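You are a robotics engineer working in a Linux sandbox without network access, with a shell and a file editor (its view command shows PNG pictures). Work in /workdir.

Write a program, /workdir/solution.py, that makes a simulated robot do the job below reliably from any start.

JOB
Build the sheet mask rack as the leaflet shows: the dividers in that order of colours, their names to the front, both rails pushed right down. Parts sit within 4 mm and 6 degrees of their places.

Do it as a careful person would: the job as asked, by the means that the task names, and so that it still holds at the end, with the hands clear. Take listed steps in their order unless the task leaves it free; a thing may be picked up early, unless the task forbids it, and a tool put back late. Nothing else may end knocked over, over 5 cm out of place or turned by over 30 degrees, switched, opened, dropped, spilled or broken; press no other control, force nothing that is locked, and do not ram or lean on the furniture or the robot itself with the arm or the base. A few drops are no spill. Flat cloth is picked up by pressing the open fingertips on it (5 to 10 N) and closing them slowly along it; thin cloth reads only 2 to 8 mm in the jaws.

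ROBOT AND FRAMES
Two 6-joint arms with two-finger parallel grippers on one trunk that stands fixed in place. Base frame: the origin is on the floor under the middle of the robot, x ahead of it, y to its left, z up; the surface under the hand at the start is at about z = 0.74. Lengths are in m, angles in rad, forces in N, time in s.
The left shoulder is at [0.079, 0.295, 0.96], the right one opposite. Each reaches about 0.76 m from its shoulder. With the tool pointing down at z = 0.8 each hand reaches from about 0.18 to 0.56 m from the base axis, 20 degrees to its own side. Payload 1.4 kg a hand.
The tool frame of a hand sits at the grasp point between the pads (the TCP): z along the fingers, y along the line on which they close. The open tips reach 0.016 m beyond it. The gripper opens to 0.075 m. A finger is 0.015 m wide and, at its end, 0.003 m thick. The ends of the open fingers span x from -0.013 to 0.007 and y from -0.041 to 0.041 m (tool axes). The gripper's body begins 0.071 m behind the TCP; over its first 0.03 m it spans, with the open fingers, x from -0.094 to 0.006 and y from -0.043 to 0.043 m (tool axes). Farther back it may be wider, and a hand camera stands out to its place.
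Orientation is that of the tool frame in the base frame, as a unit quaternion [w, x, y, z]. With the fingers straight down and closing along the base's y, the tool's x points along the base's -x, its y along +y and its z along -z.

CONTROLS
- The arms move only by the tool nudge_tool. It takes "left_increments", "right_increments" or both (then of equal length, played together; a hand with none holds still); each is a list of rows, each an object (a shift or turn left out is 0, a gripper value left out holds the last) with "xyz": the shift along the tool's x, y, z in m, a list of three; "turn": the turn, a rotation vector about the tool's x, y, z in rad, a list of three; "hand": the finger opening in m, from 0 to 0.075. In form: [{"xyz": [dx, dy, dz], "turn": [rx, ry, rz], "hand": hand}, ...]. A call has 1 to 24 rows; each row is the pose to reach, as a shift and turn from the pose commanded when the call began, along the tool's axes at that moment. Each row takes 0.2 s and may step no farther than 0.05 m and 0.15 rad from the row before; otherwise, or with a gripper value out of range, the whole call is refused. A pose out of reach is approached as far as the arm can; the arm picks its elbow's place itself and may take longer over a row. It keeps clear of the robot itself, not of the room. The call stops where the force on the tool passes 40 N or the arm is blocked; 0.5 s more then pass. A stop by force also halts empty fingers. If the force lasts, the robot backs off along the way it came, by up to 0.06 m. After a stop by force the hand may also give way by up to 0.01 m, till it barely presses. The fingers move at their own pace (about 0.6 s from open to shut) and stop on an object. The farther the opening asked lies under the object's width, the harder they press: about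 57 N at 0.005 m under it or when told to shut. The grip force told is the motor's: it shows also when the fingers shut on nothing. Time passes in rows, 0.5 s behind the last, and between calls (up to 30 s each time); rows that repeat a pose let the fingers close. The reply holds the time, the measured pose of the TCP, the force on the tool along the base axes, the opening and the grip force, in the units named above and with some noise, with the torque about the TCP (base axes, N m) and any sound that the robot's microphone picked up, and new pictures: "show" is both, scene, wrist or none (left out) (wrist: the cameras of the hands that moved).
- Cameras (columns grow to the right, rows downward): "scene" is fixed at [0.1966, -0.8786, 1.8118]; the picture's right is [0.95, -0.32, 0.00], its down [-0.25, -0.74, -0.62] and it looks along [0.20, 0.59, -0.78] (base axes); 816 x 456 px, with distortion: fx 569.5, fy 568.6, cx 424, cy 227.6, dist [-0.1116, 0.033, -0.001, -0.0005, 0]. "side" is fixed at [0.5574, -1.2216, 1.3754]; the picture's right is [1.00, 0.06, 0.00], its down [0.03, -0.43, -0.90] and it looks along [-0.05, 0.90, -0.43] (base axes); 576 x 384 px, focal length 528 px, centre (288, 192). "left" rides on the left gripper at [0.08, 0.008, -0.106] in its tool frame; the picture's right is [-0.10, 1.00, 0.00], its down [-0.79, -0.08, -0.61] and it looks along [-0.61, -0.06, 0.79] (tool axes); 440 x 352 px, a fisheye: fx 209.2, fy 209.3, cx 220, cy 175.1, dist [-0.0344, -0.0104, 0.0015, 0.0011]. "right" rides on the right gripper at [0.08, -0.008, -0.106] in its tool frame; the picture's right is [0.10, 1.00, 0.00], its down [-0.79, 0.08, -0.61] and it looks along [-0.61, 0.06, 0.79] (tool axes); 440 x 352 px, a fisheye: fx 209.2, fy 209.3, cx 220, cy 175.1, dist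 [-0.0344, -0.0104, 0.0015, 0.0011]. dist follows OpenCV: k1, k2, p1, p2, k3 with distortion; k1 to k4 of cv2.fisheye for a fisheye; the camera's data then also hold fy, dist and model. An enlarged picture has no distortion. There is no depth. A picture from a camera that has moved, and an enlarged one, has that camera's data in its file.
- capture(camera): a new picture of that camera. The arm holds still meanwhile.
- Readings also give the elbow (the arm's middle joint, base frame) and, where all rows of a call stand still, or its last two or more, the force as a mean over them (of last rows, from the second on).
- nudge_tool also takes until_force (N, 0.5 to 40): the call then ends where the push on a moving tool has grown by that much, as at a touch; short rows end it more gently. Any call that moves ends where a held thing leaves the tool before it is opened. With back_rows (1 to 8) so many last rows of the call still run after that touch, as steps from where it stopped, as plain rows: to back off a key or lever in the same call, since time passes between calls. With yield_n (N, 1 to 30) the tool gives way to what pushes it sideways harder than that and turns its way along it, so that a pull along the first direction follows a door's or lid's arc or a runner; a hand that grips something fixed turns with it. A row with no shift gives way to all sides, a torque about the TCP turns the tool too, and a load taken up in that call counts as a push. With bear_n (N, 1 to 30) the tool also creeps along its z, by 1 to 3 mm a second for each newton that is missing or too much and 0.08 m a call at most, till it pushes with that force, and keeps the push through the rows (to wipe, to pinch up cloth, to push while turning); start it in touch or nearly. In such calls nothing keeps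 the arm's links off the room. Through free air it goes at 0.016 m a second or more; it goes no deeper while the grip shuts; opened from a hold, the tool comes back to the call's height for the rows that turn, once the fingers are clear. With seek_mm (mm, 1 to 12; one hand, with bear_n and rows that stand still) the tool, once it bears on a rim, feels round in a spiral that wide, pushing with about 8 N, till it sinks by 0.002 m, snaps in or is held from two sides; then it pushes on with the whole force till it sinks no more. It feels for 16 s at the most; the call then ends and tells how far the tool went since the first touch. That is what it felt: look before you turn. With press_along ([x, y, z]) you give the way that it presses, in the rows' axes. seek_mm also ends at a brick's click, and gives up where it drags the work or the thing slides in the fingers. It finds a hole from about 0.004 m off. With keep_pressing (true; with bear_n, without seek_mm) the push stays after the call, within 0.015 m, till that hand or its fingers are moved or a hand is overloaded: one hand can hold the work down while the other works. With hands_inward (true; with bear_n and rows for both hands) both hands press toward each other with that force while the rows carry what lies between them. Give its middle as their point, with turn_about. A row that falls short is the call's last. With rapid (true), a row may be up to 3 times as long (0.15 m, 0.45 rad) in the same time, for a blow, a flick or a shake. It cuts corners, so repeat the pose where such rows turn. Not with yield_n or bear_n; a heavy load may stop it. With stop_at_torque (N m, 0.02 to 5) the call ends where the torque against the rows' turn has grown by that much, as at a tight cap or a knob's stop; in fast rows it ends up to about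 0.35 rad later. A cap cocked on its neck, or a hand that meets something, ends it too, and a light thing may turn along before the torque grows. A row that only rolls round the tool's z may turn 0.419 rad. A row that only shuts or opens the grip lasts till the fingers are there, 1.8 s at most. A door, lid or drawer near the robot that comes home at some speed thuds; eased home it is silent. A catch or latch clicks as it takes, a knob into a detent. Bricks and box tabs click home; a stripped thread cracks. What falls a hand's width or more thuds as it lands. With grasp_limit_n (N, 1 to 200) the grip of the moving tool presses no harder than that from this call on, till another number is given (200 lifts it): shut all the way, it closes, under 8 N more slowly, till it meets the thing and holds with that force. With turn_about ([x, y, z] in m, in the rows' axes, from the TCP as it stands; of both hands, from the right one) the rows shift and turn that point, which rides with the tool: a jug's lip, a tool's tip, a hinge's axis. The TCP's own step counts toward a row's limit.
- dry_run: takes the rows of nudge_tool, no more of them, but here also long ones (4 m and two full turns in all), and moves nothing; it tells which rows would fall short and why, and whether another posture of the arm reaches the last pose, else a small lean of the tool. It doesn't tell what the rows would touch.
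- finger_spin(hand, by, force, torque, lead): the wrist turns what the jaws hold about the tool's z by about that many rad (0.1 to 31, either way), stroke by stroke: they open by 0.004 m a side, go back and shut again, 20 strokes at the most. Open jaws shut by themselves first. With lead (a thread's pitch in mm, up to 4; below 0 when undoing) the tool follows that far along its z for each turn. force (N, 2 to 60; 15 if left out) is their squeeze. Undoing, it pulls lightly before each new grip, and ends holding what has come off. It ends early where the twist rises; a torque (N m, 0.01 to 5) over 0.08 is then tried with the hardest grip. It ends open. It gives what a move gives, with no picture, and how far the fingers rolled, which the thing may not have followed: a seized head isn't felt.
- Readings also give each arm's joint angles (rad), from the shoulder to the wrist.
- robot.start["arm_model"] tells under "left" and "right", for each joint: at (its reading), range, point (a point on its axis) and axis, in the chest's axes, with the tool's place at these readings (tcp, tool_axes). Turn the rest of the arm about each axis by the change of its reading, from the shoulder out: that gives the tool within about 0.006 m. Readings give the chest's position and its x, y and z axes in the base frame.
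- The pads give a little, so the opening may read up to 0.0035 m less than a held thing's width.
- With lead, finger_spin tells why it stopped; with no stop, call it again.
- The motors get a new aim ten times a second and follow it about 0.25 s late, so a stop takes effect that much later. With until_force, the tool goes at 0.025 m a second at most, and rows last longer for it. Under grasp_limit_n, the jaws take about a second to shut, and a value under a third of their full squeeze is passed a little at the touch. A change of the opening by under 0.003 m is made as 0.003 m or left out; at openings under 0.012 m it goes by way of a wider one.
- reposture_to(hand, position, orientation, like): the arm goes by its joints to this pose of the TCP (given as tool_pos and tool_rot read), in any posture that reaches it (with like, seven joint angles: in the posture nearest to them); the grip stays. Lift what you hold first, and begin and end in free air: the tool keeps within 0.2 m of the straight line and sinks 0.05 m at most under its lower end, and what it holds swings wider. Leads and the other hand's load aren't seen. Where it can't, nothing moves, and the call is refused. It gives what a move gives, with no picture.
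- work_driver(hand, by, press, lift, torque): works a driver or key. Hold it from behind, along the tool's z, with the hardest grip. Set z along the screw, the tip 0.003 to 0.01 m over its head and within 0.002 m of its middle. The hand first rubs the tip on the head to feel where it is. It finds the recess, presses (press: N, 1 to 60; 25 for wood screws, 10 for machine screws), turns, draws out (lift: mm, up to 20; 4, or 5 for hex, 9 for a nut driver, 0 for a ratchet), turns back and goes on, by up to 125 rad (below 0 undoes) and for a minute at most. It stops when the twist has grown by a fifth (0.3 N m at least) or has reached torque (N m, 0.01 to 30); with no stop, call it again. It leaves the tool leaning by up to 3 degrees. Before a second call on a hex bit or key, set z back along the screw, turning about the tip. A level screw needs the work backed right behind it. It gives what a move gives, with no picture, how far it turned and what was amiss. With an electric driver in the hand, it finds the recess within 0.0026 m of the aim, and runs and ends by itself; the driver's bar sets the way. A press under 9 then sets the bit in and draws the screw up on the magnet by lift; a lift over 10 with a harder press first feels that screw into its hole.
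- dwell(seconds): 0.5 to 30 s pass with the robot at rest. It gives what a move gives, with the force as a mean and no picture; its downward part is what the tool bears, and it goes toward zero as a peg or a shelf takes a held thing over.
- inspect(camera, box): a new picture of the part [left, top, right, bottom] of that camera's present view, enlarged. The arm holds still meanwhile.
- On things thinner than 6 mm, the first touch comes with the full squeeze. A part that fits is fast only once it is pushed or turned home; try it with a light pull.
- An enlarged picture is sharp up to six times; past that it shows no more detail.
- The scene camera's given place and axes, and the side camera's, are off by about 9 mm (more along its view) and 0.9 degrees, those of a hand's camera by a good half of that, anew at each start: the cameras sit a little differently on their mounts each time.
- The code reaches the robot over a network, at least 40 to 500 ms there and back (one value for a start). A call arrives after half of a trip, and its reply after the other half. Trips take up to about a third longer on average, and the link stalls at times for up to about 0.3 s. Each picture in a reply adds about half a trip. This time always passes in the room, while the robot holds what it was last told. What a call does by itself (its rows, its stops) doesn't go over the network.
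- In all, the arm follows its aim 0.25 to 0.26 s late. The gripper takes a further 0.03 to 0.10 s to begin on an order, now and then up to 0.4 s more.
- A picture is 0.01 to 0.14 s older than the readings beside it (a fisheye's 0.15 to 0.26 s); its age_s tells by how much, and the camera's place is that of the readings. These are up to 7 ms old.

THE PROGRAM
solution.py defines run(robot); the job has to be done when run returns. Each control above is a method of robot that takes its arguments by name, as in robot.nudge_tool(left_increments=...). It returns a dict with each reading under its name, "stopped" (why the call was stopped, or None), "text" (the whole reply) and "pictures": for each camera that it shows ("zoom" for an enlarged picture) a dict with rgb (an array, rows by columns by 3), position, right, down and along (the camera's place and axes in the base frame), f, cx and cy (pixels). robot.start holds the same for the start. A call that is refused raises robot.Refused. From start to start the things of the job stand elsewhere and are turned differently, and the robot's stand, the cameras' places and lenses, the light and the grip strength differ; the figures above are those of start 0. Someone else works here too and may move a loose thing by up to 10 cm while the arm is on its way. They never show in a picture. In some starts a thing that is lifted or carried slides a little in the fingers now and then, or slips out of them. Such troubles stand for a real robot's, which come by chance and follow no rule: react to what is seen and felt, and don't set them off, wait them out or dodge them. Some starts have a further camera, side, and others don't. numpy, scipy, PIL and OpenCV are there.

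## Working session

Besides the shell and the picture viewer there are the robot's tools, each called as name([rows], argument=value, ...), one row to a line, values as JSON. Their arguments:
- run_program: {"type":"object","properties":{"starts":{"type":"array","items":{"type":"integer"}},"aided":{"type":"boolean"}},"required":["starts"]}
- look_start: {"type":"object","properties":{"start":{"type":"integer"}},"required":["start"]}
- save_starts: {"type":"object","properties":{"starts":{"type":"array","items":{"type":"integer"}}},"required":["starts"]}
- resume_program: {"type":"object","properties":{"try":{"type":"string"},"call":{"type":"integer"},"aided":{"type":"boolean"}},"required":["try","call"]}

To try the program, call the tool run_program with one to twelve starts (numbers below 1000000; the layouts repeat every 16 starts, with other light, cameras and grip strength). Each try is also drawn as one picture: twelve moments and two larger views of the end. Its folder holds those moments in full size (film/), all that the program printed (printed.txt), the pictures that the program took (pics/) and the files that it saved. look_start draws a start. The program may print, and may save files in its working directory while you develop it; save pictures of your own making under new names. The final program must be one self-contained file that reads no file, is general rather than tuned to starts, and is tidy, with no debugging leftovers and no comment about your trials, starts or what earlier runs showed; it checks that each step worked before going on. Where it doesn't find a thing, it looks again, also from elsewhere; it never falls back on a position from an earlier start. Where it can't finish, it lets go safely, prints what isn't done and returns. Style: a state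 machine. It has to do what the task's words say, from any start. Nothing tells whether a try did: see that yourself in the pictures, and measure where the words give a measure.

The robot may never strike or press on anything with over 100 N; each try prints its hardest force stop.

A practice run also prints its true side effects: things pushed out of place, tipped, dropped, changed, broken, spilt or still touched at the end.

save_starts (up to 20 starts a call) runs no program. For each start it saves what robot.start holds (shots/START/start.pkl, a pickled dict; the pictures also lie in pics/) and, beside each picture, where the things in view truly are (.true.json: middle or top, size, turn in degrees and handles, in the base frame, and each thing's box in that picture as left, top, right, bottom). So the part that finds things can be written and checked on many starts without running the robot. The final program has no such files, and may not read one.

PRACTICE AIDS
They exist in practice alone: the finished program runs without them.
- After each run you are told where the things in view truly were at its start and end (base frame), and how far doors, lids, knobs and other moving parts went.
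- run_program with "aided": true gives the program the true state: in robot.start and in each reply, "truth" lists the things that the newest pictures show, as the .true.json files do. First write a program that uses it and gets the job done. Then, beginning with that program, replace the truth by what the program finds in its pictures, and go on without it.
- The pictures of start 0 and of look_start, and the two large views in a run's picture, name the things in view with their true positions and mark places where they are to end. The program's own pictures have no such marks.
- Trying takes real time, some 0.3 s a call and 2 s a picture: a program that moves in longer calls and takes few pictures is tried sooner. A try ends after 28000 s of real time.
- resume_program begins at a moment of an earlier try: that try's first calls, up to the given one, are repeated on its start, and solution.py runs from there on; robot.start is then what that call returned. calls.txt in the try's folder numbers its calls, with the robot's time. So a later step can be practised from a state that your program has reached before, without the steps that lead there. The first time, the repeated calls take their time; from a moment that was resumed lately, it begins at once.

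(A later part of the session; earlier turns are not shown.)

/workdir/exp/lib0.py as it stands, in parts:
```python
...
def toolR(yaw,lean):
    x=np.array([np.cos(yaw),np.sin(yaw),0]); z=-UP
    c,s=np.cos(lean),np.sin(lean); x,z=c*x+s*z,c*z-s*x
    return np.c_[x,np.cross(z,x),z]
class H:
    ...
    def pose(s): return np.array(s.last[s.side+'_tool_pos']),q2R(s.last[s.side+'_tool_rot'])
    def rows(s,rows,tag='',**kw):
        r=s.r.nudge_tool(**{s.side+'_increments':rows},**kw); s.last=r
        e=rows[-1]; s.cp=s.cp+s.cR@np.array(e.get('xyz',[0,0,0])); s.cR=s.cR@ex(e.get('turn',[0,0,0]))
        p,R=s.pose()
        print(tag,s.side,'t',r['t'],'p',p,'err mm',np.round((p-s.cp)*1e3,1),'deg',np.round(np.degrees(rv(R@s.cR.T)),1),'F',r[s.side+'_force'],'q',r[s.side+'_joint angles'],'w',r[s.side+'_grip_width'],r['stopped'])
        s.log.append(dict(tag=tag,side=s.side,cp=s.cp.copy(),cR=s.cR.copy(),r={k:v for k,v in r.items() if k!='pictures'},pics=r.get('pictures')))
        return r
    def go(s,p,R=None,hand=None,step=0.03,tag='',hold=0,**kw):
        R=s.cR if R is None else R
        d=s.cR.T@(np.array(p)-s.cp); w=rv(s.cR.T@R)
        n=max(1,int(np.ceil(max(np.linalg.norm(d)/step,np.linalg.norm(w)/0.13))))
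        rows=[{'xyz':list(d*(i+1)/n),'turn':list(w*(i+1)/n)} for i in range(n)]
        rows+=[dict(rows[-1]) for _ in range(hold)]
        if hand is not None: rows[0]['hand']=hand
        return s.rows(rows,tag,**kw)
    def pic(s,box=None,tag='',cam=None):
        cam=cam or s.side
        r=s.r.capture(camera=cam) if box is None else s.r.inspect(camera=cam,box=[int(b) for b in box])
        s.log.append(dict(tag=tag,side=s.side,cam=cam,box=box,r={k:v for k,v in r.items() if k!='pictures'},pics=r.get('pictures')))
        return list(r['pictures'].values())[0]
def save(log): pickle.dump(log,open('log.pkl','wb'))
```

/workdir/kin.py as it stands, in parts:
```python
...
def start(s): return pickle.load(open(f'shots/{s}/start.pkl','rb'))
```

```bash
cd /workdir; d=$(ls -d runs/* | tail -1); ls $d $d/pics | grep -v json | tr '\n' ' '; cut -c1-200 $d/printed.txt | sed 's/ w 0.075 None//; s/right //; s/  */ /g'
```

```text
runs/003_start0: calls.txt film film.png log.pkl pics printed.txt solution.py  runs/003_start0/pics: 000_left.png 000_right.png 000_scene.png 000_side.png 003_right.png 004_zoom.png 010_right.png 011_zoom.png 012_zoom.png 013_zoom.png 014_zoom.png 077_left.png 078_zoom.png 080_left.png 081_zoom.png 082_scene.png 083_side.png 084_zoom.png /workdir/runs/003_start0 ['.link', 'solution.py', 'printed.txt', 'pics'] True
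over base t 3.2 p [ 0.3999 -0.2016 0.9602] err mm [-0.1 -1.6 0.2] deg [-0.1 -0.2 0.4] F [2.3, -0.3, 0.9] q [-0.122, 0.349, 0.0, 1.765, 1.133, 0.88, 1.401]
t: 3.2
left_tool_pos: [0.3361, 0.2082, 0.9639]
left_tool_rot: [0.003, 0.001, 1.0, -0.003]
left_force: [-0.6, 1.0, -0.6]
left_wrist_torque: [0.01, 0.0, -0.03]
left_grip_width: 0.075
left_finger_force: 0.0
left_joint angles: [0.278, 0.229, 0.0, 1.634, 1.274, 1.566, 0.276]
left_elbow: [0.137, 0.278, 1.217]
right_tool_pos: [0.3999, -0.2016, 0.9602]
right_tool_rot: [-0.241, 0.662, 0.667, 0.242]
right_force: [2.3, -0.3, 0.9]
right_wrist_torque: [-0.04, -0.02, 0.03]
right_grip_width: 0.075
right_finger_force: 0.0
right_joint angles: [-0.122, 0.349, 0.0, 1.765, 1.133, 0.88, 1.401]
right_elbow: [0.1688, -0.3132, 1.208]
joints allow a turn about the tool's z of: [0.524, -3.665]
chest position: [-0.0001, 0.0001, 0.96]
chest axes: [[1.0, 0.0, 0.0], [0.0, 1.0, 0.0], [0.0, 0.0, 1.0]]
['stopped', 'text', 't', 'left_tool_pos', 'left_tool_rot', 'left_force', 'left_wrist_torque', 'left_grip_width', 'left_finger_force', 'left_joint angles', 'left_elbow', 'right_tool_pos', 'right_tool_r
over base t 4.8 p [ 0.4495 -0.1396 0.8507] err mm [-0.5 0.4 0.7] deg [ 0.4 -0.2 0.3] F [-2.7, 0.2, 0.2] q [0.098, 0.611, 0.0, 1.742, 0.731, 1.044, 1.677]
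 t 6.6 p [ 0.4498 -0.1401 0.9491] err mm [-0.2 -0.1 -0.9] deg [ 0.4 -0.2 0.3] F [0.5, 0.0, -1.4] q [0.096, 0.475, 0.0, 1.539, 1.072, 1.044, 1.676]
 t 8.6 p [ 0.4255 -0.1438 0.9399] err mm [25.5 6.2 9.9] deg [ 4.3 3.9 -47.6] F [-1.1, -0.1, -0.7] q [0.161, 0.777, 0.0, 1.052, 1.531, 1.185, 0.944]
front t 10.4 p [ 0.4352 -0.146 0.821 ] err mm [15.2 4. 11. ] deg [ 4.4 4. -47.6] F [0.7, 0.3, 0.9] q [0.152, 0.934, 0.0, 1.251, 1.178, 1.185, 0.934]
 t 12.9 p [ 0.4266 -0.1465 0.9397] err mm [ 26.6 3.5 -10.3] deg [ 4.6 3.6 -47.4] F [2.9, 0.4, 0.3] q [0.155, 0.777, 0.0, 1.051, 1.531, 1.185, 0.934]
sysid t 15.6 p [ 0.3993 -0.1691 0.924 ] err mm [-0.7 30.9 -6. ] deg [ 2.2 1.5 -21.3] F [2.2, -0.2, 0.6] q [0.044, 0.129, 0.0, 2.124, 0.672, 1.054, 2.053]
ax0 2 t 16.4 p [ 0.4003 -0.1703 0.9238] err mm [-1.7 29.7 -6.2] deg [ 2.2 1.4 -21.5] F [-0.8, 0.8, 0.3] q [0.04, 0.131, 0.0, 2.122, 0.672, 1.054, 2.051]
ax0 4 t 17.2 p [ 0.4026 -0.1706 0.924 ] err mm [-1.4 29.4 -6. ] deg [ 2.2 1.4 -21.6] F [-0.5, 0.8, 0.6] q [0.038, 0.136, 0.0, 2.114, 0.672, 1.054, 2.051]
ax0 6 t 18.1 p [ 0.4042 -0.1713 0.9236] err mm [-1.8 28.7 -6.4] deg [ 2.2 1.4 -21.5] F [-0.7, 0.1, 0.0] q [0.037, 0.143, 0.0, 2.108, 0.672, 1.054, 2.049]
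ax0 8 t 18.9 p [ 0.4068 -0.1718 0.9238] err mm [-1.2 28.2 -6.2] deg [ 2.2 1.3 -21.6] F [-1.6, 0.5, -0.2] q [0.035, 0.152, 0.0, 2.098, 0.675, 1.054, 2.047]
ax0 10 t 19.7 p [ 0.4089 -0.1722 0.9241] err mm [-1.1 27.8 -5.9] deg [ 2.2 1.3 -21.6] F [-2.5, 1.5, -0.7] q [0.033, 0.159, 0.0, 2.089, 0.677, 1.054, 2.046]
ax0 8 t 20.6 p [ 0.4072 -0.1717 0.9238] err mm [-0.8 28.3 -6.2] deg [ 2.1 1.4 -21.5] F [0.9, -0.7, 0.1] q [0.035, 0.155, 0.0, 2.093, 0.677, 1.054, 2.046]
ax0 6 t 21.4 p [ 0.4052 -0.1719 0.9236] err mm [-0.8 28.1 -6.4] deg [ 2.1 1.4 -21.5] F [2.4, -0.8, -0.1] q [0.035, 0.148, 0.0, 2.101, 0.677, 1.054, 2.046]
ax0 4 t 22.2 p [ 0.4037 -0.1708 0.9243] err mm [-0.3 29.2 -5.7] deg [ 2.2 1.3 -21.3] F [-0.3, 0.3, 0.9] q [0.038, 0.141, 0.0, 2.107, 0.675, 1.054, 2.047]
ax0 2 t 23.0 p [ 0.4017 -0.1701 0.924 ] err mm [-0.3 29.9 -6. ] deg [ 2.1 1.6 -21.3] F [1.3, 0.5, -0.4] q [0.04, 0.136, 0.0, 2.115, 0.675, 1.054, 2.049]
ax0 0 t 23.9 p [ 0.3989 -0.1697 0.9234] err mm [-1.1 30.3 -6.6] deg [ 2.1 1.6 -21.3] F [1.7, -0.5, -0.5] q [0.042, 0.127, 0.0, 2.126, 0.672, 1.054, 2.051]
ax0 -2 t 24.7 p [ 0.3968 -0.1691 0.9237] err mm [-1.2 30.9 -6.3] deg [ 2.2 1.5 -21.3] F [2.0, -0.7, 0.3] q [0.044, 0.12, 0.0, 2.135, 0.668, 1.054, 2.053]
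ax0 -4 t 25.5 p [ 0.3958 -0.1686 0.9246] err mm [-0.2 31.4 -5.4] deg [ 2.2 1.5 -21.2] F [0.5, 0.0, -1.2] q [0.045, 0.113, 0.0, 2.14, 0.668, 1.054, 2.054]
ax0 -6 t 26.4 p [ 0.3936 -0.1687 0.9244] err mm [-0.4 31.3 -5.6] deg [ 2.3 1.4 -21.3] F [0.8, -0.6, 0.0] q [0.045, 0.106, 0.0, 2.147, 0.668, 1.054, 2.054]
ax0 -4 t 27.2 p [ 0.3947 -0.1688 0.9244] err mm [-1.3 31.2 -5.6] deg [ 2.3 1.4 -21.3] F [-0.7, -0.9, -1.1] q [0.044, 0.11, 0.0, 2.143, 0.668, 1.054, 2.054]
ax0 -2 t 28.0 p [ 0.3973 -0.1689 0.9246] err mm [-0.7 31.1 -5.4] deg [ 2.2 1.3 -21.3] F [-1.5, 0.2, -0.4] q [0.044, 0.117, 0.0, 2.135, 0.668, 1.054, 2.053]
ax0 0 t 28.8 p [ 0.3993 -0.1693 0.9248] err mm [-0.7 30.7 -5.2] deg [ 2.2 1.3 -21.3] F [-0.7, 0.3, -0.4] q [0.042, 0.124, 0.0, 2.126, 0.67, 1.054, 2.053]
ax1 2 t 29.6 p [ 0.3991 -0.1686 0.9239] err mm [-0.9 29.4 -6.1] deg [ 2.2 1.5 -21.2] F [-0.3, -0.6, 0.7] q [0.045, 0.127, 0.0, 2.126, 0.668, 1.054, 2.053]
ax1 4 t 30.5 p [ 0.4003 -0.1679 0.9247] err mm [ 0.3 28.1 -5.3] deg [ 2.3 1.4 -21.2] F [-0.6, -0.6, -0.2] q [0.047, 0.129, 0.0, 2.121, 0.67, 1.054, 2.054]
ax1 6 t 31.3 p [ 0.4004 -0.1678 0.9247] err mm [ 0.4 26.2 -5.3] deg [ 2.3 1.4 -21.2] F [-1.2, -1.3, -0.9] q [0.047, 0.129, 0.0, 2.121, 0.67, 1.054, 2.054]
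ax1 8 t 32.1 p [ 0.4011 -0.1665 0.9245] err mm [ 1.1 25.5 -5.5] deg [ 2.3 1.4 -21.2] F [-3.1, 0.6, -0.7] q [0.051, 0.134, 0.0, 2.115, 0.67, 1.052, 2.058]
ax1 10 t 33.0 p [ 0.403 -0.165 0.9247] err mm [ 3. 25. -5.3] deg [ 2.4 1.3 -20.7] F [-0.8, 0.2, 0.1] q [0.054, 0.143, 0.0, 2.105, 0.672, 1.052, 2.053]
ax1 8 t 33.8 p [ 0.4027 -0.1663 0.9248] err mm [ 2.7 25.7 -5.2] deg [ 2.2 1.3 -20.7] F [1.7, -0.2, -0.6] q [0.051, 0.14, 0.0, 2.107, 0.674, 1.054, 2.051]
ax1 6 t 34.6 p [ 0.4011 -0.1675 0.9242] err mm [ 1.1 26.5 -5.8] deg [ 2.3 1.5 -20.9] F [1.9, 0.6, -0.1] q [0.047, 0.138, 0.0, 2.114, 0.674, 1.052, 2.049]
ax1 4 t 35.5 p [ 0.4001 -0.1687 0.9237] err mm [ 0.1 27.3 -6.3] deg [ 2.1 1.5 -20.9] F [1.7, -0.3, 0.1] q [0.044, 0.134, 0.0, 2.117, 0.675, 1.054, 2.046]
ax1 2 t 36.3 p [ 0.4 -0.1706 0.9244] err mm [ 0. 27.4 -5.6] deg [ 2.1 1.3 -21.1] F [0.9, 0.0, -0.3] q [0.038, 0.131, 0.0, 2.117, 0.679, 1.054, 2.042]
ax1 0 t 37.1 p [ 0.3989 -0.1724 0.9239] err mm [-1.1 27.6 -6.1] deg [ 2. 1.4 -21.2] F [0.2, 0.7, 0.2] q [0.033, 0.129, 0.0, 2.122, 0.681, 1.054, 2.035]
ax1 -2 t 38.0 p [ 0.398 -0.1747 0.9238] err mm [-2. 27.3 -6.2] deg [ 2. 1.3 -21.1] F [0.5, 0.3, 0.1] q [0.024, 0.126, 0.0, 2.124, 0.686, 1.054, 2.026]
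ax1 -4 t 38.8 p [ 0.3983 -0.1771 0.9238] err mm [-1.7 26.9 -6.2] deg [ 2. 1.2 -21.1] F [0.1, -0.1, 0.2] q [0.017, 0.126, 0.0, 2.126, 0.686, 1.052, 2.018]
ax1 -6 t 39.6 p [ 0.3972 -0.179 0.9231] err mm [-2.8 27. -6.9] deg [ 1.9 1.4 -21.1] F [1.2, -0.3, 0.3] q [0.012, 0.126, 0.0, 2.128, 0.691, 1.052, 2.012]
ax1 -4 t 40.5 p [ 0.3969 -0.1767 0.9234] err mm [-3.1 27.3 -6.6] deg [ 1.9 1.4 -21. ] F [-0.3, -0.5, -0.1] q [0.019, 0.126, 0.0, 2.126, 0.691, 1.052, 2.016]
ax1 -2 t 41.3 p [ 0.3969 -0.1755 0.9237] err mm [-3.1 26.5 -6.3] deg [ 1.9 1.4 -20.8] F [0.1, 0.1, 0.2] q [0.023, 0.126, 0.0, 2.126, 0.689, 1.052, 2.019]
ax1 0 t 42.1 p [ 0.3983 -0.1737 0.9243] err mm [-1.7 26.3 -5.7] deg [ 2. 1.4 -20.8] F [-0.6, 0.3, -0.3] q [0.028, 0.127, 0.0, 2.121, 0.688, 1.052, 2.025]
ax2 2 t 42.9 p [ 0.3992 -0.1741 0.9256] err mm [-0.8 25.9 -6.4] deg [ 2. 1.4 -20.9] F [0.5, -0.3, 0.0] q [0.026, 0.127, 0.0, 2.114, 0.693, 1.052, 2.025]
ax2 4 t 43.8 p [ 0.3996 -0.1734 0.9276] err mm [-0.4 26.6 -6.4] deg [ 2.1 1.3 -20.8] F [0.2, 0.2, -0.8] q [0.028, 0.126, 0.0, 2.108, 0.7, 1.052, 2.026]
ax2 6 t 44.6 p [ 0.3993 -0.1736 0.9299] err mm [-0.7 26.4 -6.1] deg [ 2.1 1.3 -20.8] F [0.5, 1.0, -1.5] q [0.028, 0.12, 0.0, 2.107, 0.707, 1.052, 2.026]
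ax2 8 t 45.4 p [ 0.3997 -0.1739 0.9319] err mm [-0.3 26.1 -6.1] deg [ 2.1 1.3 -20.9] F [0.9, 0.4, -0.5] q [0.028, 0.119, 0.0, 2.098, 0.716, 1.052, 2.026]
ax2 10 t 46.2 p [ 0.3991 -0.174 0.9336] err mm [-0.9 26. -6.4] deg [ 2.1 1.3 -20.9] F [-1.5, -0.2, -0.2] q [0.026, 0.115, 0.0, 2.096, 0.723, 1.052, 2.026]
ax2 8 t 47.1 p [ 0.3997 -0.1732 0.9329] err mm [-0.3 26.8 -5.1] deg [ 2. 1.2 -20.8] F [-0.6, -1.2, 0.7] q [0.03, 0.117, 0.0, 2.098, 0.717, 1.052, 2.028]
ax2 6 t 47.9 p [ 0.3994 -0.1736 0.9305] err mm [-0.6 26.4 -5.5] deg [ 2.1 1.3 -20.9] F [-0.1, -0.2, 0.3] q [0.028, 0.12, 0.0, 2.103, 0.71, 1.052, 2.028]
ax2 4 t 48.7 p [ 0.3995 -0.1738 0.9288] err mm [-0.5 26.2 -5.2] deg [ 2.1 1.3 -21. ] F [0.0, 0.2, -0.2] q [0.028, 0.124, 0.0, 2.107, 0.705, 1.052, 2.028]
ax2 2 t 49.5 p [ 0.3994 -0.1735 0.9268] err mm [-0.6 26.5 -5.2] deg [ 2.1 1.3 -20.9] F [-0.5, -0.4, 0.8] q [0.03, 0.127, 0.0, 2.112, 0.696, 1.052, 2.028]
ax2 0 t 50.4 p [ 0.3995 -0.1738 0.925 ] err mm [-0.5 26.2 -5. ] deg [ 2. 1.4 -21. ] F [-0.3, -0.2, 0.9] q [0.028, 0.129, 0.0, 2.117, 0.689, 1.052, 2.028]
ax2 -2 t 51.2 p [ 0.3994 -0.1738 0.923 ] err mm [-0.6 26.2 -5. ] deg [ 2. 1.4 -21. ] F [-0.4, 0.7, 0.6] q [0.028, 0.133, 0.0, 2.122, 0.681, 1.052, 2.028]
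ax2 -4 t 52.0 p [ 0.3991 -0.1735 0.9206] err mm [-0.9 26.5 -5.4] deg [ 2. 1.4 -20.9] F [-0.5, -0.8, 0.4] q [0.028, 0.136, 0.0, 2.128, 0.67, 1.052, 2.028]
ax2 -6 t 52.9 p [ 0.3988 -0.1735 0.919 ] err mm [-1.2 26.5 -5. ] deg [ 2.1 1.3 -21. ] F [-1.2, 0.7, 0.2] q [0.028, 0.138, 0.0, 2.133, 0.663, 1.052, 2.028]
ax2 -4 t 53.7 p [ 0.3991 -0.1736 0.9196] err mm [-0.9 26.4 -6.4] deg [ 2.1 1.3 -20.9] F [1.4, 0.7, -1.1] q [0.028, 0.138, 0.0, 2.131, 0.665, 1.052, 2.028]
ax2 -2 t 54.5 p [ 0.3987 -0.1735 0.9213] err mm [-1.3 26.5 -6.7] deg [ 2. 1.4 -21. ] F [0.2, 0.6, -0.4] q [0.028, 0.134, 0.0, 2.126, 0.674, 1.052, 2.028]
ax2 0 t 55.3 p [ 0.3993 -0.173 0.9232] err mm [-0.7 27. -6.8] deg [ 2.1 1.3 -20.9] F [0.3, 0.2, 0.4] q [0.03, 0.133, 0.0, 2.121, 0.681, 1.052, 2.028]
t: 59.0
left_tool_pos: [0.3363, 0.2082, 0.9639]
left_tool_rot: [0.003, 0.001, 1.0, -0.003]
left_force: [-0.6, -0.6, 0.4]
left_mean force: [0.01, -0.14, -0.03]
left_wrist_torque: [0.02, -0.04, -0.01]
left_grip_width: 0.075
left_finger_force: 0.1
left_joint angles: [0.278, 0.229, 0.0, 1.632, 1.274, 1.566, 0.276]
left_elbow: [0.137, 0.278, 1.217]
right_tool_pos: [0.3994, -0.1732, 0.9233]
right_tool_rot: [-0.167, 0.794, 0.542, 0.218]
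right_force: [-0.4, 0.0, -0.2]
right_mean force: [0.09, -0.03, -0.59]
right_wrist_torque: [0.02, -0.01, -0.03]
right_grip_width: 0.075
right_finger_force: 0.0
right_joint angles: [0.03, 0.133, 0.0, 2.121, 0.681, 1.052, 2.028]
right_elbow: [0.1151, -0.298, 1.2219]
chest position: [-0.0001, 0.0001, 0.96]
chest axes: [[1.0, 0.0, 0.0], [0.0, 1.0, 0.0], [0.0, 0.0, 1.0]]
 t 62.4 p [ 0.3824 -0.0182 0.9697] err mm [52.4 41.8 -0.3] deg [ 2.5 1.2 -21.2] F [-2.6, -2.0, -0.6] q [0.614, 0.749, 0.0, 0.841, 1.532, 1.525, 0.986] w 0.0102 None
 left t 65.2 p [0.3299 0.0909 0.979 ] err mm [-0.1 0.9 -1. ] deg [0.3 0.1 0.4] F [1.4, -1.4, 0.4] q [0.524, -0.108, 0.0, 2.018, 0.661, 1.152, -0.567]
 t 68.2 p [ 0.4058 -0.0279 0.9693] err mm [45.8 32.1 -0.7] deg [2.4 1. 4.6] F [0.2, 0.1, -0.8] q [0.56, 0.581, 0.0, 1.122, 1.431, 1.524, 2.051] w 0.0102 None
```

```bash
cd /workdir; cat > mont.py <<'E'
import sys,cv2,numpy as np
def mont(ims,out,cols=3,h=560):
    ims=[cv2.imread(i) if isinstance(i,str) else i for i in ims]
    ims=[cv2.resize(i,None,fx=h/i.shape[0],fy=h/i.shape[0],interpolation=cv2.INTER_CUBIC if h>i.shape[0] else cv2.INTER_AREA) for i in ims]
    rows=[np.hstack(ims[i:i+cols]) for i in range(0,len(ims),cols)]
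    W=max(r.shape[1] for r in rows)
    cv2.imwrite(out,np.vstack([np.pad(r,((0,0),(0,W-r.shape[1]),(0,0))) for r in rows]))
if __name__=='__main__':
    import glob
    d=sys.argv[1];cols=int(sys.argv[2]);h=int(sys.argv[3])
    mont([glob.glob(f'{d}/pics/{n}*.png')[0] for n in sys.argv[4:]],'v/a.png',cols,h)
E
python3 mont.py runs/003_start0 3 480 003 004 010 011 012 013 078 081 084
```

```text
(no output)
```

View /workdir/v/a.png

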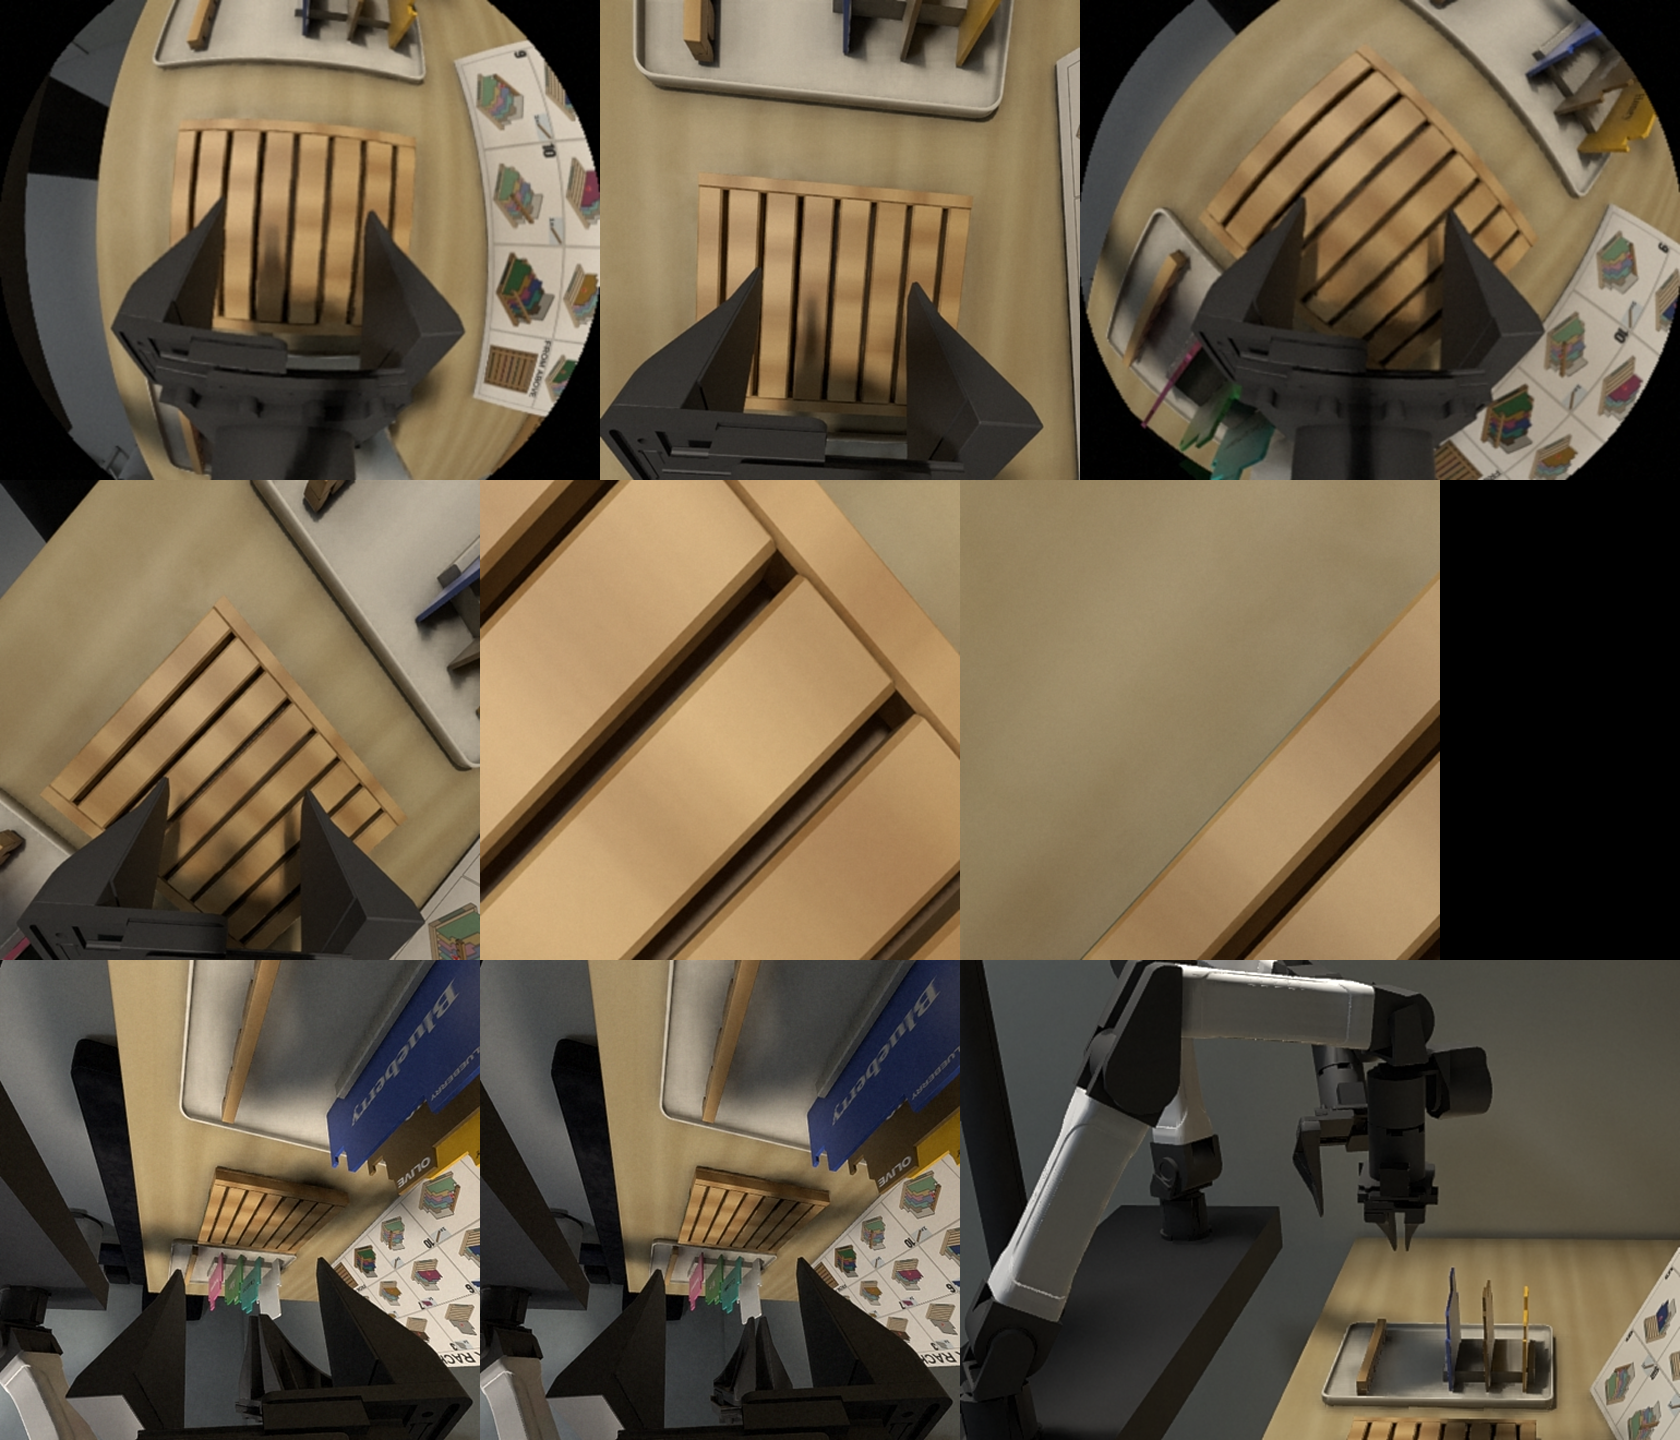

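```bash
cd /workdir; cat > ut.py <<'E'
import numpy as np,cv2,pickle,json,glob
from scipy.spatial.transform import Rotation as Rot
from scipy.optimize import least_squares
np.set_printoptions(precision=4,suppress=True,linewidth=200)
from mont import mont
def load(run): return pickle.load(open(glob.glob(f'runs/{run}*/log.pkl')[0],'rb'))
def pic(e): return list(e['pics'].values())[0]
def camT(p):
    R=np.c_[p['right'],p['down'],p['along']];u,_,vt=np.linalg.svd(R);return u@vt,np.array(p['position'])
def K(p): return np.array([[p['f'],0,p['cx']],[0,p.get('fy',p['f']),p['cy']],[0,0,1.]])
def grid(p,box=None,s=3,out='v/a.png',step=20,gain=1):
    im=np.clip(p['rgb'][:,:,::-1]*float(gain),0,255).astype(np.uint8)
    x0,y0,x1,y1=box or (0,0,im.shape[1],im.shape[0])
    im=cv2.resize(im[y0:y1,x0:x1],None,fx=s,fy=s,interpolation=cv2.INTER_CUBIC)
    for x in range(-(-x0//step)*step,x1,step):
        X=int((x-x0+.5)*s);cv2.line(im,(X,0),(X,8),(0,255,255));cv2.putText(im,str(x),(X+2,18),0,.4,(0,255,255))
        for y in range(-(-y0//step)*step,y1,step): cv2.circle(im,(X,int((y-y0+.5)*s)),1,(0,255,255),-1)
    for y in range(-(-y0//step)*step,y1,step):
        Y=int((y-y0+.5)*s);cv2.line(im,(0,Y),(8,Y),(0,255,255));cv2.putText(im,str(y),(10,Y+4),0,.4,(0,255,255))
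    if out: cv2.imwrite(out,im)
    return im
E
python3 -c "
from ut import *
L=load('003')
print([ (i,e['tag']) for i,e in enumerate(L) if e['pics']])
print(L[5]['r']['text'][-500:]); print(L[5]['r'].keys())
print(L[3]['r'].keys(), {k:v for k,v in pic(L[3]).items() if k!='rgb'})
print({k:v for k,v in pic(L[9]).items() if k!='rgb'})
grid(pic(L[8]),[20,90,390,400],3)
"
```

```text
[(2, 'base'), (3, 'base'), (7, 'base2'), (8, 'base2'), (9, 'base2'), (10, 'base2'), (11, 'base2'), (64, 'grip'), (65, 'grip'), (67, 'grip'), (68, 'grip'), (69, ''), (70, ''), (71, '')]
st_torque: [0.01, -0.02, -0.03]
right_grip_width: 0.075
right_finger_force: 0.1
right_joint angles: [0.161, 0.777, 0.0, 1.052, 1.531, 1.185, 0.944]
right_elbow: [0.2619, -0.2671, 1.1481]
right hand out of reach, approached as far as the arm can: row 7 (row 7: joint 4 at its end (1 is at the shoulder); short by 0.003 m and 0.105 rad)
right joints allow a turn about the tool's z of: [1.047, 0.0]
chest position: [-0.0001, 0.0001, 0.96]
chest axes: [[1.0, 0.0, 0.0], [0.0, 1.0, 0.0], [0.0, 0.0, 1.0]]
dict_keys(['stopped', 'text', 't', 'left_tool_pos', 'left_tool_rot', 'left_force', 'left_wrist_torque', 'left_grip_width', 'left_finger_force', 'left_joint angles', 'left_elbow', 'right_tool_pos', 'right_tool_rot', 'right_force', 'right_wrist_torque', 'right_grip_width', 'right_finger_force', 'right_joint angles', 'right_elbow', 'right hand out of reach, approached as far as the arm can', "right joints allow a turn about the tool's z of", 'chest position', 'chest axes', 'truth'])
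dict_keys(['stopped', 'text', '1.28 times; it has an f, cx and cy of its own', 'truth']) {'position': array([ 0.4408, -0.1246,  0.9835]), 'right': array([0.9945, 0.0909, 0.0522]), 'down': array([ 0.0834, -0.9878,  0.1311]), 'along': array([ 0.0635, -0.126 , -0.99  ]), 'f': 266.8, 'cx': 219.8, 'cy': 285.5, 'age_s': 0.179}
{'position': array([ 0.4076, -0.1349,  0.9511]), 'right': array([0.6767, 0.7317, 0.0816]), 'down': array([ 0.7036, -0.6753,  0.2214]), 'along': array([ 0.2172, -0.0923, -0.9718]), 'f': 1064.9, 'cx': 189.9, 'cy': 673.0, 'age_s': 0.189}
```

View /workdir/v/a.png

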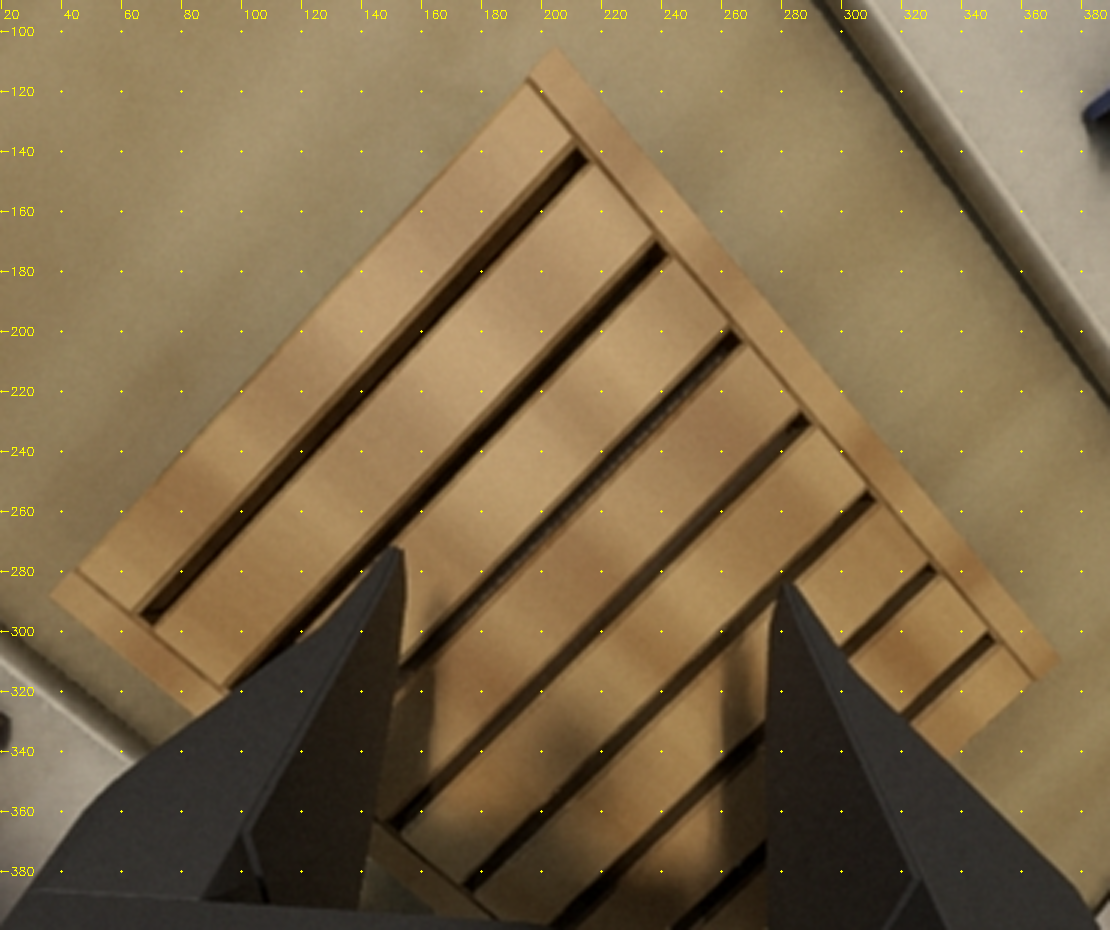

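```bash
cd /workdir; python3 - <<'E'
s=open('exp/lib0.py').read()
s=s.replace("""        p,R=s.pose()
        print(tag""","""        p,R=s.pose()
        far=[v for k,v in r.items() if 'out of reach' in k]
        if far: print('FAR',far)
        if far or r['stopped']: s.cp,s.cR=p.copy(),R.copy()
        print(tag""")
s=s.replace("'q',r[s.side+'_joint angles'],","")
s=s.replace("        s.log.append(dict(tag=tag,side=s.side,cam=cam,box=box,","        s.log.append(dict(tag=tag,side=s.side,cam=cam,box=box,last={k:v for k,v in s.last.items() if k!='pictures'},")
s+='''
def aim(p,pt,half):
    R=np.c_[p['right'],p['down'],p['along']]; v=R.T@(np.array(pt)-p['position'])
    th=np.arctan2(np.hypot(v[0],v[1]),v[2]); uv=v[:2]/np.hypot(v[0],v[1])*th*(1-0.0344*th*th)*209.2+[220,175]
    return [max(0,uv[0]-half),max(0,uv[1]-half),min(439,uv[0]+half),min(351,uv[1]+half)]
'''
open('exp/lib0.py','w').write(s)
E
cat > exp/e2.py <<'E'
def run(robot):
    log=[];R=H(robot,'right',log);L=H(robot,'left',log)
    d=np.radians
    T={t['name']+('' if 'rail' not in t['name'] else 'LR'[t['centre'][1]<0]):t for t in robot.start['truth']}
    R.go([0.44,-0.26,0.92],toolR(d(90),d(-10)),tag='over base')
    p=R.pic(tag='base');R.pic(aim(p,[0.45,-0.15,0.76],90),'base')
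    R.go([0.44,-0.22,0.85],toolR(d(90),d(-20)),tag='over base')
    p=R.pic(tag='base');R.pic(aim(p,[0.45,-0.15,0.76],110),'base');R.pic(aim(p,[0.45,-0.07,0.76],35),'base');R.pic(aim(p,[0.45,-0.13,0.76],35),'base')
    R.go([0.40,-0.22,0.95])
    for A,B,sg,names in ((R,L,-1,['pomegranate divider','aloe divider','cucumber divider','back plate','notched railR']),(L,R,1,['blueberry divider','olive divider','honey divider','notched railL'])):
        B.go([0.30,-sg*0.25,1.0],toolR(d(180),0));B.go([0.33,-sg*0.12,1.02],toolR(d(-sg*90),d(70)),tag='viewer')
        for nm in names:
            t=T[nm];c=np.array(t['centre']);top=t['foot_top_z'][1];rail='rail' in nm
            Rg=toolR(d(-sg*90),d(0 if rail else -25))
            z=top-(0.004 if rail else 0.008 if 'back' in nm else 0.02)
            x=c[0]+(0 if rail else np.sin(d(t['tilt']))*(z-c[2]))
            A.go([0.40,c[1],0.95],Rg,hand=0.025);A.go([x,c[1],0.92 if 'back' not in nm else 0.905],Rg,tag=nm)
            A.go([x,c[1],top+0.025],Rg);A.pic(tag='pre '+nm);A.pic([100,20,340,250],'pre '+nm)
            A.go([x,c[1],z],Rg,until_force=15,tag='down')
            A.go(A.cp,hand=0.0,hold=2,tag='shut');g=A.cp.copy()
            A.go(g+[0,0,0.03],step=0.01,tag='lift');A.pic([110,10,330,230],'held '+nm)
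            A.go([min(0.44,g[0]),g[1],0.99],tag='up')
            A.go([0.36,sg*0.10,0.99 if not rail else 0.95],toolR(d(180),0),tag='show')
            p=B.pic(tag='show '+nm);B.pic(aim(p,A.cp-[0,0,0.03*(not rail)],85),'show '+nm)
            if nm[:3] in ('pom','blu') or rail:
                B.pic(aim(p,A.cp+([0.07,0,-0.02] if not rail else [0.07,0,0]),35),'show '+nm)
                B.pic(aim(p,A.cp+[0.03,0,0.07],100),'show '+nm)
                A.go([0.33,sg*0.10,0.99 if not rail else 0.95],toolR(d(-sg*100),0),tag='show')
                p=B.pic(tag='show2 '+nm);B.pic(aim(p,A.cp+[0,0,0.04],70),'show2 '+nm)
                if rail: B.pic(aim(p,A.cp+[0,-sg*0.09,0.0],35),'show2 '+nm)
            A.go([min(0.44,g[0]),g[1],0.99],Rg);A.go(g+[0,0,0.03],Rg)
            A.go(g,Rg,until_force=12,step=0.005,tag='back in')
            A.go(A.cp,hand=0.02,hold=1,tag='open');A.go([A.cp[0],A.cp[1],max(0.9,top+0.03)])
        A.go([0.30,sg*0.25,1.0],toolR(d(180),0),hand=0.075)
    save(log)
E
cat exp/lib0.py exp/e2.py > solution.py
```

```text
(no output)
```

run_program(starts=[0], aided=true)

```text
start 0: the program crashed; ended at 144 s after 116 calls; force stops 0; side effects: none; picture: runs/004_start0/film.png
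truly, at the start (base frame, m): grooved base middle [0.45, -0.15, 0.751], turned -90.0 degrees; back plate middle [0.546, -0.382, 0.811], turned -90.0 degrees; olive divider middle [0.491, 0.122, 0.801], turned -90.0 degrees; cucumber divider middle [0.496, -0.382, 0.801], turned -90.0 degrees; blueberry divider middle [0.446, 0.122, 0.801], turned -90.0 degrees; pomegranate divider middle [0.408, -0.381, 0.795], turned -90.0 degrees; honey divider middle [0.538, 0.122, 0.795], turned -90.0 degrees; aloe divider middle [0.453, -0.382, 0.795], turned -90.0 degrees; notched rail middle [0.341, 0.122, 0.755], turned 0.0 degrees; notched rail middle [0.346, -0.381, 0.755], turned 0.0 degrees; left file tray middle [0.433, 0.122, 0.75], turned -90.0 degrees; right file tray middle [0.438, -0.381, 0.75], turned -90.0 degrees
truly, at the end (base frame, m): grooved base middle [0.45, -0.15, 0.751], turned -90.0 degrees; back plate middle [0.55, -0.383, 0.811], turned -91.0 degrees; olive divider middle [0.491, 0.122, 0.801], turned -90.0 degrees; cucumber divider middle [0.496, -0.379, 0.801], turned -91.0 degrees; blueberry divider middle [0.446, 0.122, 0.801], turned -90.0 degrees; pomegranate divider middle [0.366, -0.375, 0.768], turned -92.0 degrees; honey divider middle [0.538, 0.122, 0.795], turned -90.0 degrees; aloe divider middle [0.452, -0.379, 0.795], turned -91.0 degrees; notched rail middle [0.341, 0.122, 0.755], turned 0.0 degrees; notched rail middle [0.348, -0.379, 0.755], turned -1.0 degrees; left file tray middle [0.433, 0.122, 0.75], turned -90.0 degrees; right file tray middle [0.441, -0.381, 0.75], turned -91.0 degrees
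s far along as the tool got
shut right t 116.0 p [ 0.3437 -0.3763  0.7847] err mm [-0.9  0.2 -0.1] deg [0.1 0.4 0.2] F [-0.9, 0.9, 1.7] w 0.0 None
lift right t 117.4 p [ 0.3459 -0.3778  0.8126] err mm [ 1.3 -1.3 -2.2] deg [-0.1  0.1  0. ] F [-0.3, 0.2, 0.5] w 0.0 None
up right t 119.4 p [ 0.3464 -0.3758  0.989 ] err mm [ 1.8  0.7 -1. ] deg [-0.2  0.2  0. ] F [0.8, -0.8, -1.6] w 0.0 None
show right t 122.6 p [ 0.3617 -0.1015  0.9468] err mm [ 1.7 -1.5 -3.2] deg [-0.5 -0.1 -0.3] F [-1.7, -1.4, -0.8] w 0.0 None
show right t 126.2 p [ 0.3326 -0.1026  0.9458] err mm [ 2.6 -2.6 -4.2] deg [-0.3 -0.   0.1] F [0.8, 1.2, 0.5] w 0.0 None
 right t 129.3 p [ 0.3466 -0.3785  0.9882] err mm [ 2.  -2.  -1.8] deg [-0.6 -0.2 -0.5] F [-0.7, 2.1, -1.1] w 0.0 None
 right t 131.1 p [ 0.3434 -0.3785  0.8129] err mm [-1.2 -2.  -1.9] deg [-0.6  0.  -0.3] F [-0.9, 0.2, 0.9] w 0.0 None
back in right t 133.2 p [ 0.3454 -0.379   0.7845] err mm [ 0.8 -2.5 -0.3] deg [-0.5  0.  -0.3] F [-0.1, 0.2, 2.8] w 0.0 None
open right t 134.4 p [ 0.3454 -0.379   0.7847] err mm [ 0.8 -2.5 -0.1] deg [-0.5  0.  -0.3] F [0.9, -0.3, 0.9] w 0.0201 None
 right t 135.8 p [ 0.3453 -0.379   0.8976] err mm [ 0.7 -2.5 -2.4] deg [-0.5  0.2 -0.3] F [-0.1, -0.1, -1.2] w 0.0201 None
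 right t 139.1 p [ 0.3013 -0.2502  0.9979] err mm [ 1.3 -0.2 -2.1] deg [-0.3 -0.3 -0.1] F [-1.9, 0.1, -1.2] w 0.075 None
 right t 139.9 p [ 0.3014 -0.25    0.998 ] err mm [ 1.4  0.  -2. ] deg [-0.3 -0.3 -0.2] F [-0.9, 0.1, 0.3] w 0.075 None
viewer right t 143.5 p [ 0.3312 -0.1218  1.0171] err mm [ 1.2 -1.8 -2.9] deg [-0.4 -0.1 -0.5] F [-0.7, 0.3, -0.1] w 0.075 None
Traceback (most recent call last):
  File "solution.py", line 62, in run
    A.go([0.40,c[1],0.95],Rg,hand=0.025);A.go([x,c[1],0.92 if 'back' not in nm else 0.905],Rg,tag=nm)
    ~~~~^^^^^^^^^^^^^^^^^^^^^^^^^^^^^^^^
  File "solution.py", line 34, in go
    return s.rows(rows,tag,**kw)
           ~~~~~~^^^^^^^^^^^^^^^
  File "solution.py", line 18, in rows
    r=s.r.nudge_tool(**{s.side+'_increments':rows},**kw); s.last=r
Refused: the rows must be a list of 1 to 24 entries
```

```bash
cd /workdir; grep -E "^(down|shut|lift|back in|FAR)" runs/004_start0/printed.txt | sed 's/  */ /g' | cut -c1-330 | head -22;  ls runs/004_start0/pics | grep png | tr '\n' ' '
```

```text
down right t 18.5 p [ 0.4063 -0.3804 0.8268] err mm [-1.7 0.6 -0.2] deg [-0.2 -0.1 0.4] F [-0.7, -0.7, -0.1] w 0.0254 None
shut right t 19.9 p [ 0.4037 -0.3797 0.8264] err mm [-4.3 1.3 -0.6] deg [-0.1 0.3 0.6] F [-0.5, -1.1, 0.5] w 0.0034 None
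lift right t 21.3 p [ 0.4073 -0.3815 0.8546] err mm [-0.7 -0.5 -2.4] deg [-0.7 -0. 0.2] F [1.6, -1.2, -2.2] w 0.0034 None
FAR ['row 5 (row 5: joint 4 at its end (1 is at the shoulder); short by 0.014 m and 0.0 rad)']
FAR ['row 10 (row 10: joint 4 at its end (1 is at the shoulder); short by 0.019 m and 0.035 rad)']
back in right t 36.6 p [ 0.4072 -0.3775 0.842 ] err mm [0. 0. 0.] deg [0. 0. 0.] F [-2.1, 0.9, 0.8] w 0.0034 stopped in row 7 (right hand): the force on the tool changed by as much as was asked; the commanded pose now lies on the row's line, as far along as the tool got
down right t 45.0 p [ 0.4533 -0.3816 0.8257] err mm [ 0.3 0.4 -1.3] deg [-0.4 0.2 0.2] F [0.1, 0.5, 0.6] w 0.0254 None
shut right t 46.4 p [ 0.4514 -0.3805 0.8255] err mm [-1.6 1.5 -1.5] deg [-0.1 0.6 0.6] F [-0.2, -0.8, -0.1] w 0.0034 None
lift right t 47.8 p [ 0.4543 -0.3832 0.8533] err mm [ 1.3 -1.2 -3.7] deg [-0.5 0.2 0.5] F [0.3, -0.1, -0.3] w 0.0034 None
FAR ['row 4 (row 4: joint 4 at its end (1 is at the shoulder); short by 0.007 m and 0.0 rad)']
FAR ['row 9 (row 9: joint 4 at its end (1 is at the shoulder); short by 0.023 m and 0.122 rad)']
back in right t 59.3 p [ 0.45 -0.3794 0.8276] err mm [-3. 2.6 0.6] deg [-0. 0.2 0.5] F [0.0, 0.0, 0.5] w 0.0034 None
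down right t 68.2 p [ 0.4964 -0.378 0.8395] err mm [-0.9 4. 0.5] deg [ 0.4 0.1 -0.2] F [-1.0, 0.5, 0.2] w 0.0254 None
shut right t 69.6 p [ 0.496 -0.378 0.8397] err mm [-1.3 4. 0.7] deg [0.4 0.1 0. ] F [1.0, -0.2, 1.4] w 0.0034 None
lift right t 71.1 p [ 0.4958 -0.3792 0.8665] err mm [-1.5 2.8 -2.5] deg [0.3 0.2 0. ] F [-1.8, 1.3, -1.6] w 0.0034 None
FAR ['row 4 (row 4: joint 4 at its end (1 is at the shoulder); short by 0.019 m and 0.0 rad)']
FAR ['row 9 (row 9: joint 4 at its end (1 is at the shoulder); short by 0.013 m and 0.07 rad)']
back in right t 83.0 p [ 0.4954 -0.3756 0.8526] err mm [0. 0. 0.] deg [0. 0. 0.] F [-0.2, -0.8, 1.9] w 0.0034 stopped in row 7 (right hand): the force on the tool changed by as much as was asked; the commanded pose now lies on the row's line, as far along as the tool got
FAR ['row 4 (row 4: joint 4 at its end (1 is at the shoulder); short by 0.01 m and 0.0 rad)']
FAR ['row 1 (row 1: joint 4 at its end (1 is at the shoulder); short by 0.017 m and 0.0 rad)']
FAR ['row 1 (row 1: joint 4 at its end (1 is at the shoulder); short by 0.011 m and 0.0 rad)']
down right t 90.6 p [ 0.503 -0.3819 0.9069] err mm [0. 0. 0.] deg [0. 0. 0.] F [4.0, -2.0, 0.2] w 0.0254 None
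000_left.png 000_right.png 000_scene.png 000_side.png 002_right.png 003_zoom.png 005_right.png 006_zoom.png 008_zoom.png 009_zoom.png 017_right.png 018_zoom.png 023_zoom.png 027_left.png 028_zoom.png 029_zoom.png 030_zoom.png 032_left.png 033_zoom.png 044_right.png 045_zoom.png 050_zoom.png 054_left.png 055_zoom.png 066_right.png 067_zoom.png 072_zoom.png 076_left.png 077_zoom.png 088_right.png 089_zoom.png 093_zoom.png 097_left.png 098_zoom.png 110_right.png 111_zoom.png 115_zoom.png 119_left.png 120_zoom.png 121_zoom.png 122_zoom.png 125_left.png 126_zoom.png 127_zoom.png 
```

```bash
cd /workdir; python3 mont.py runs/004_start0 4 440 003 006 008 009 018 023 028 029 030 033 055 077
```

```text
(no output)
```

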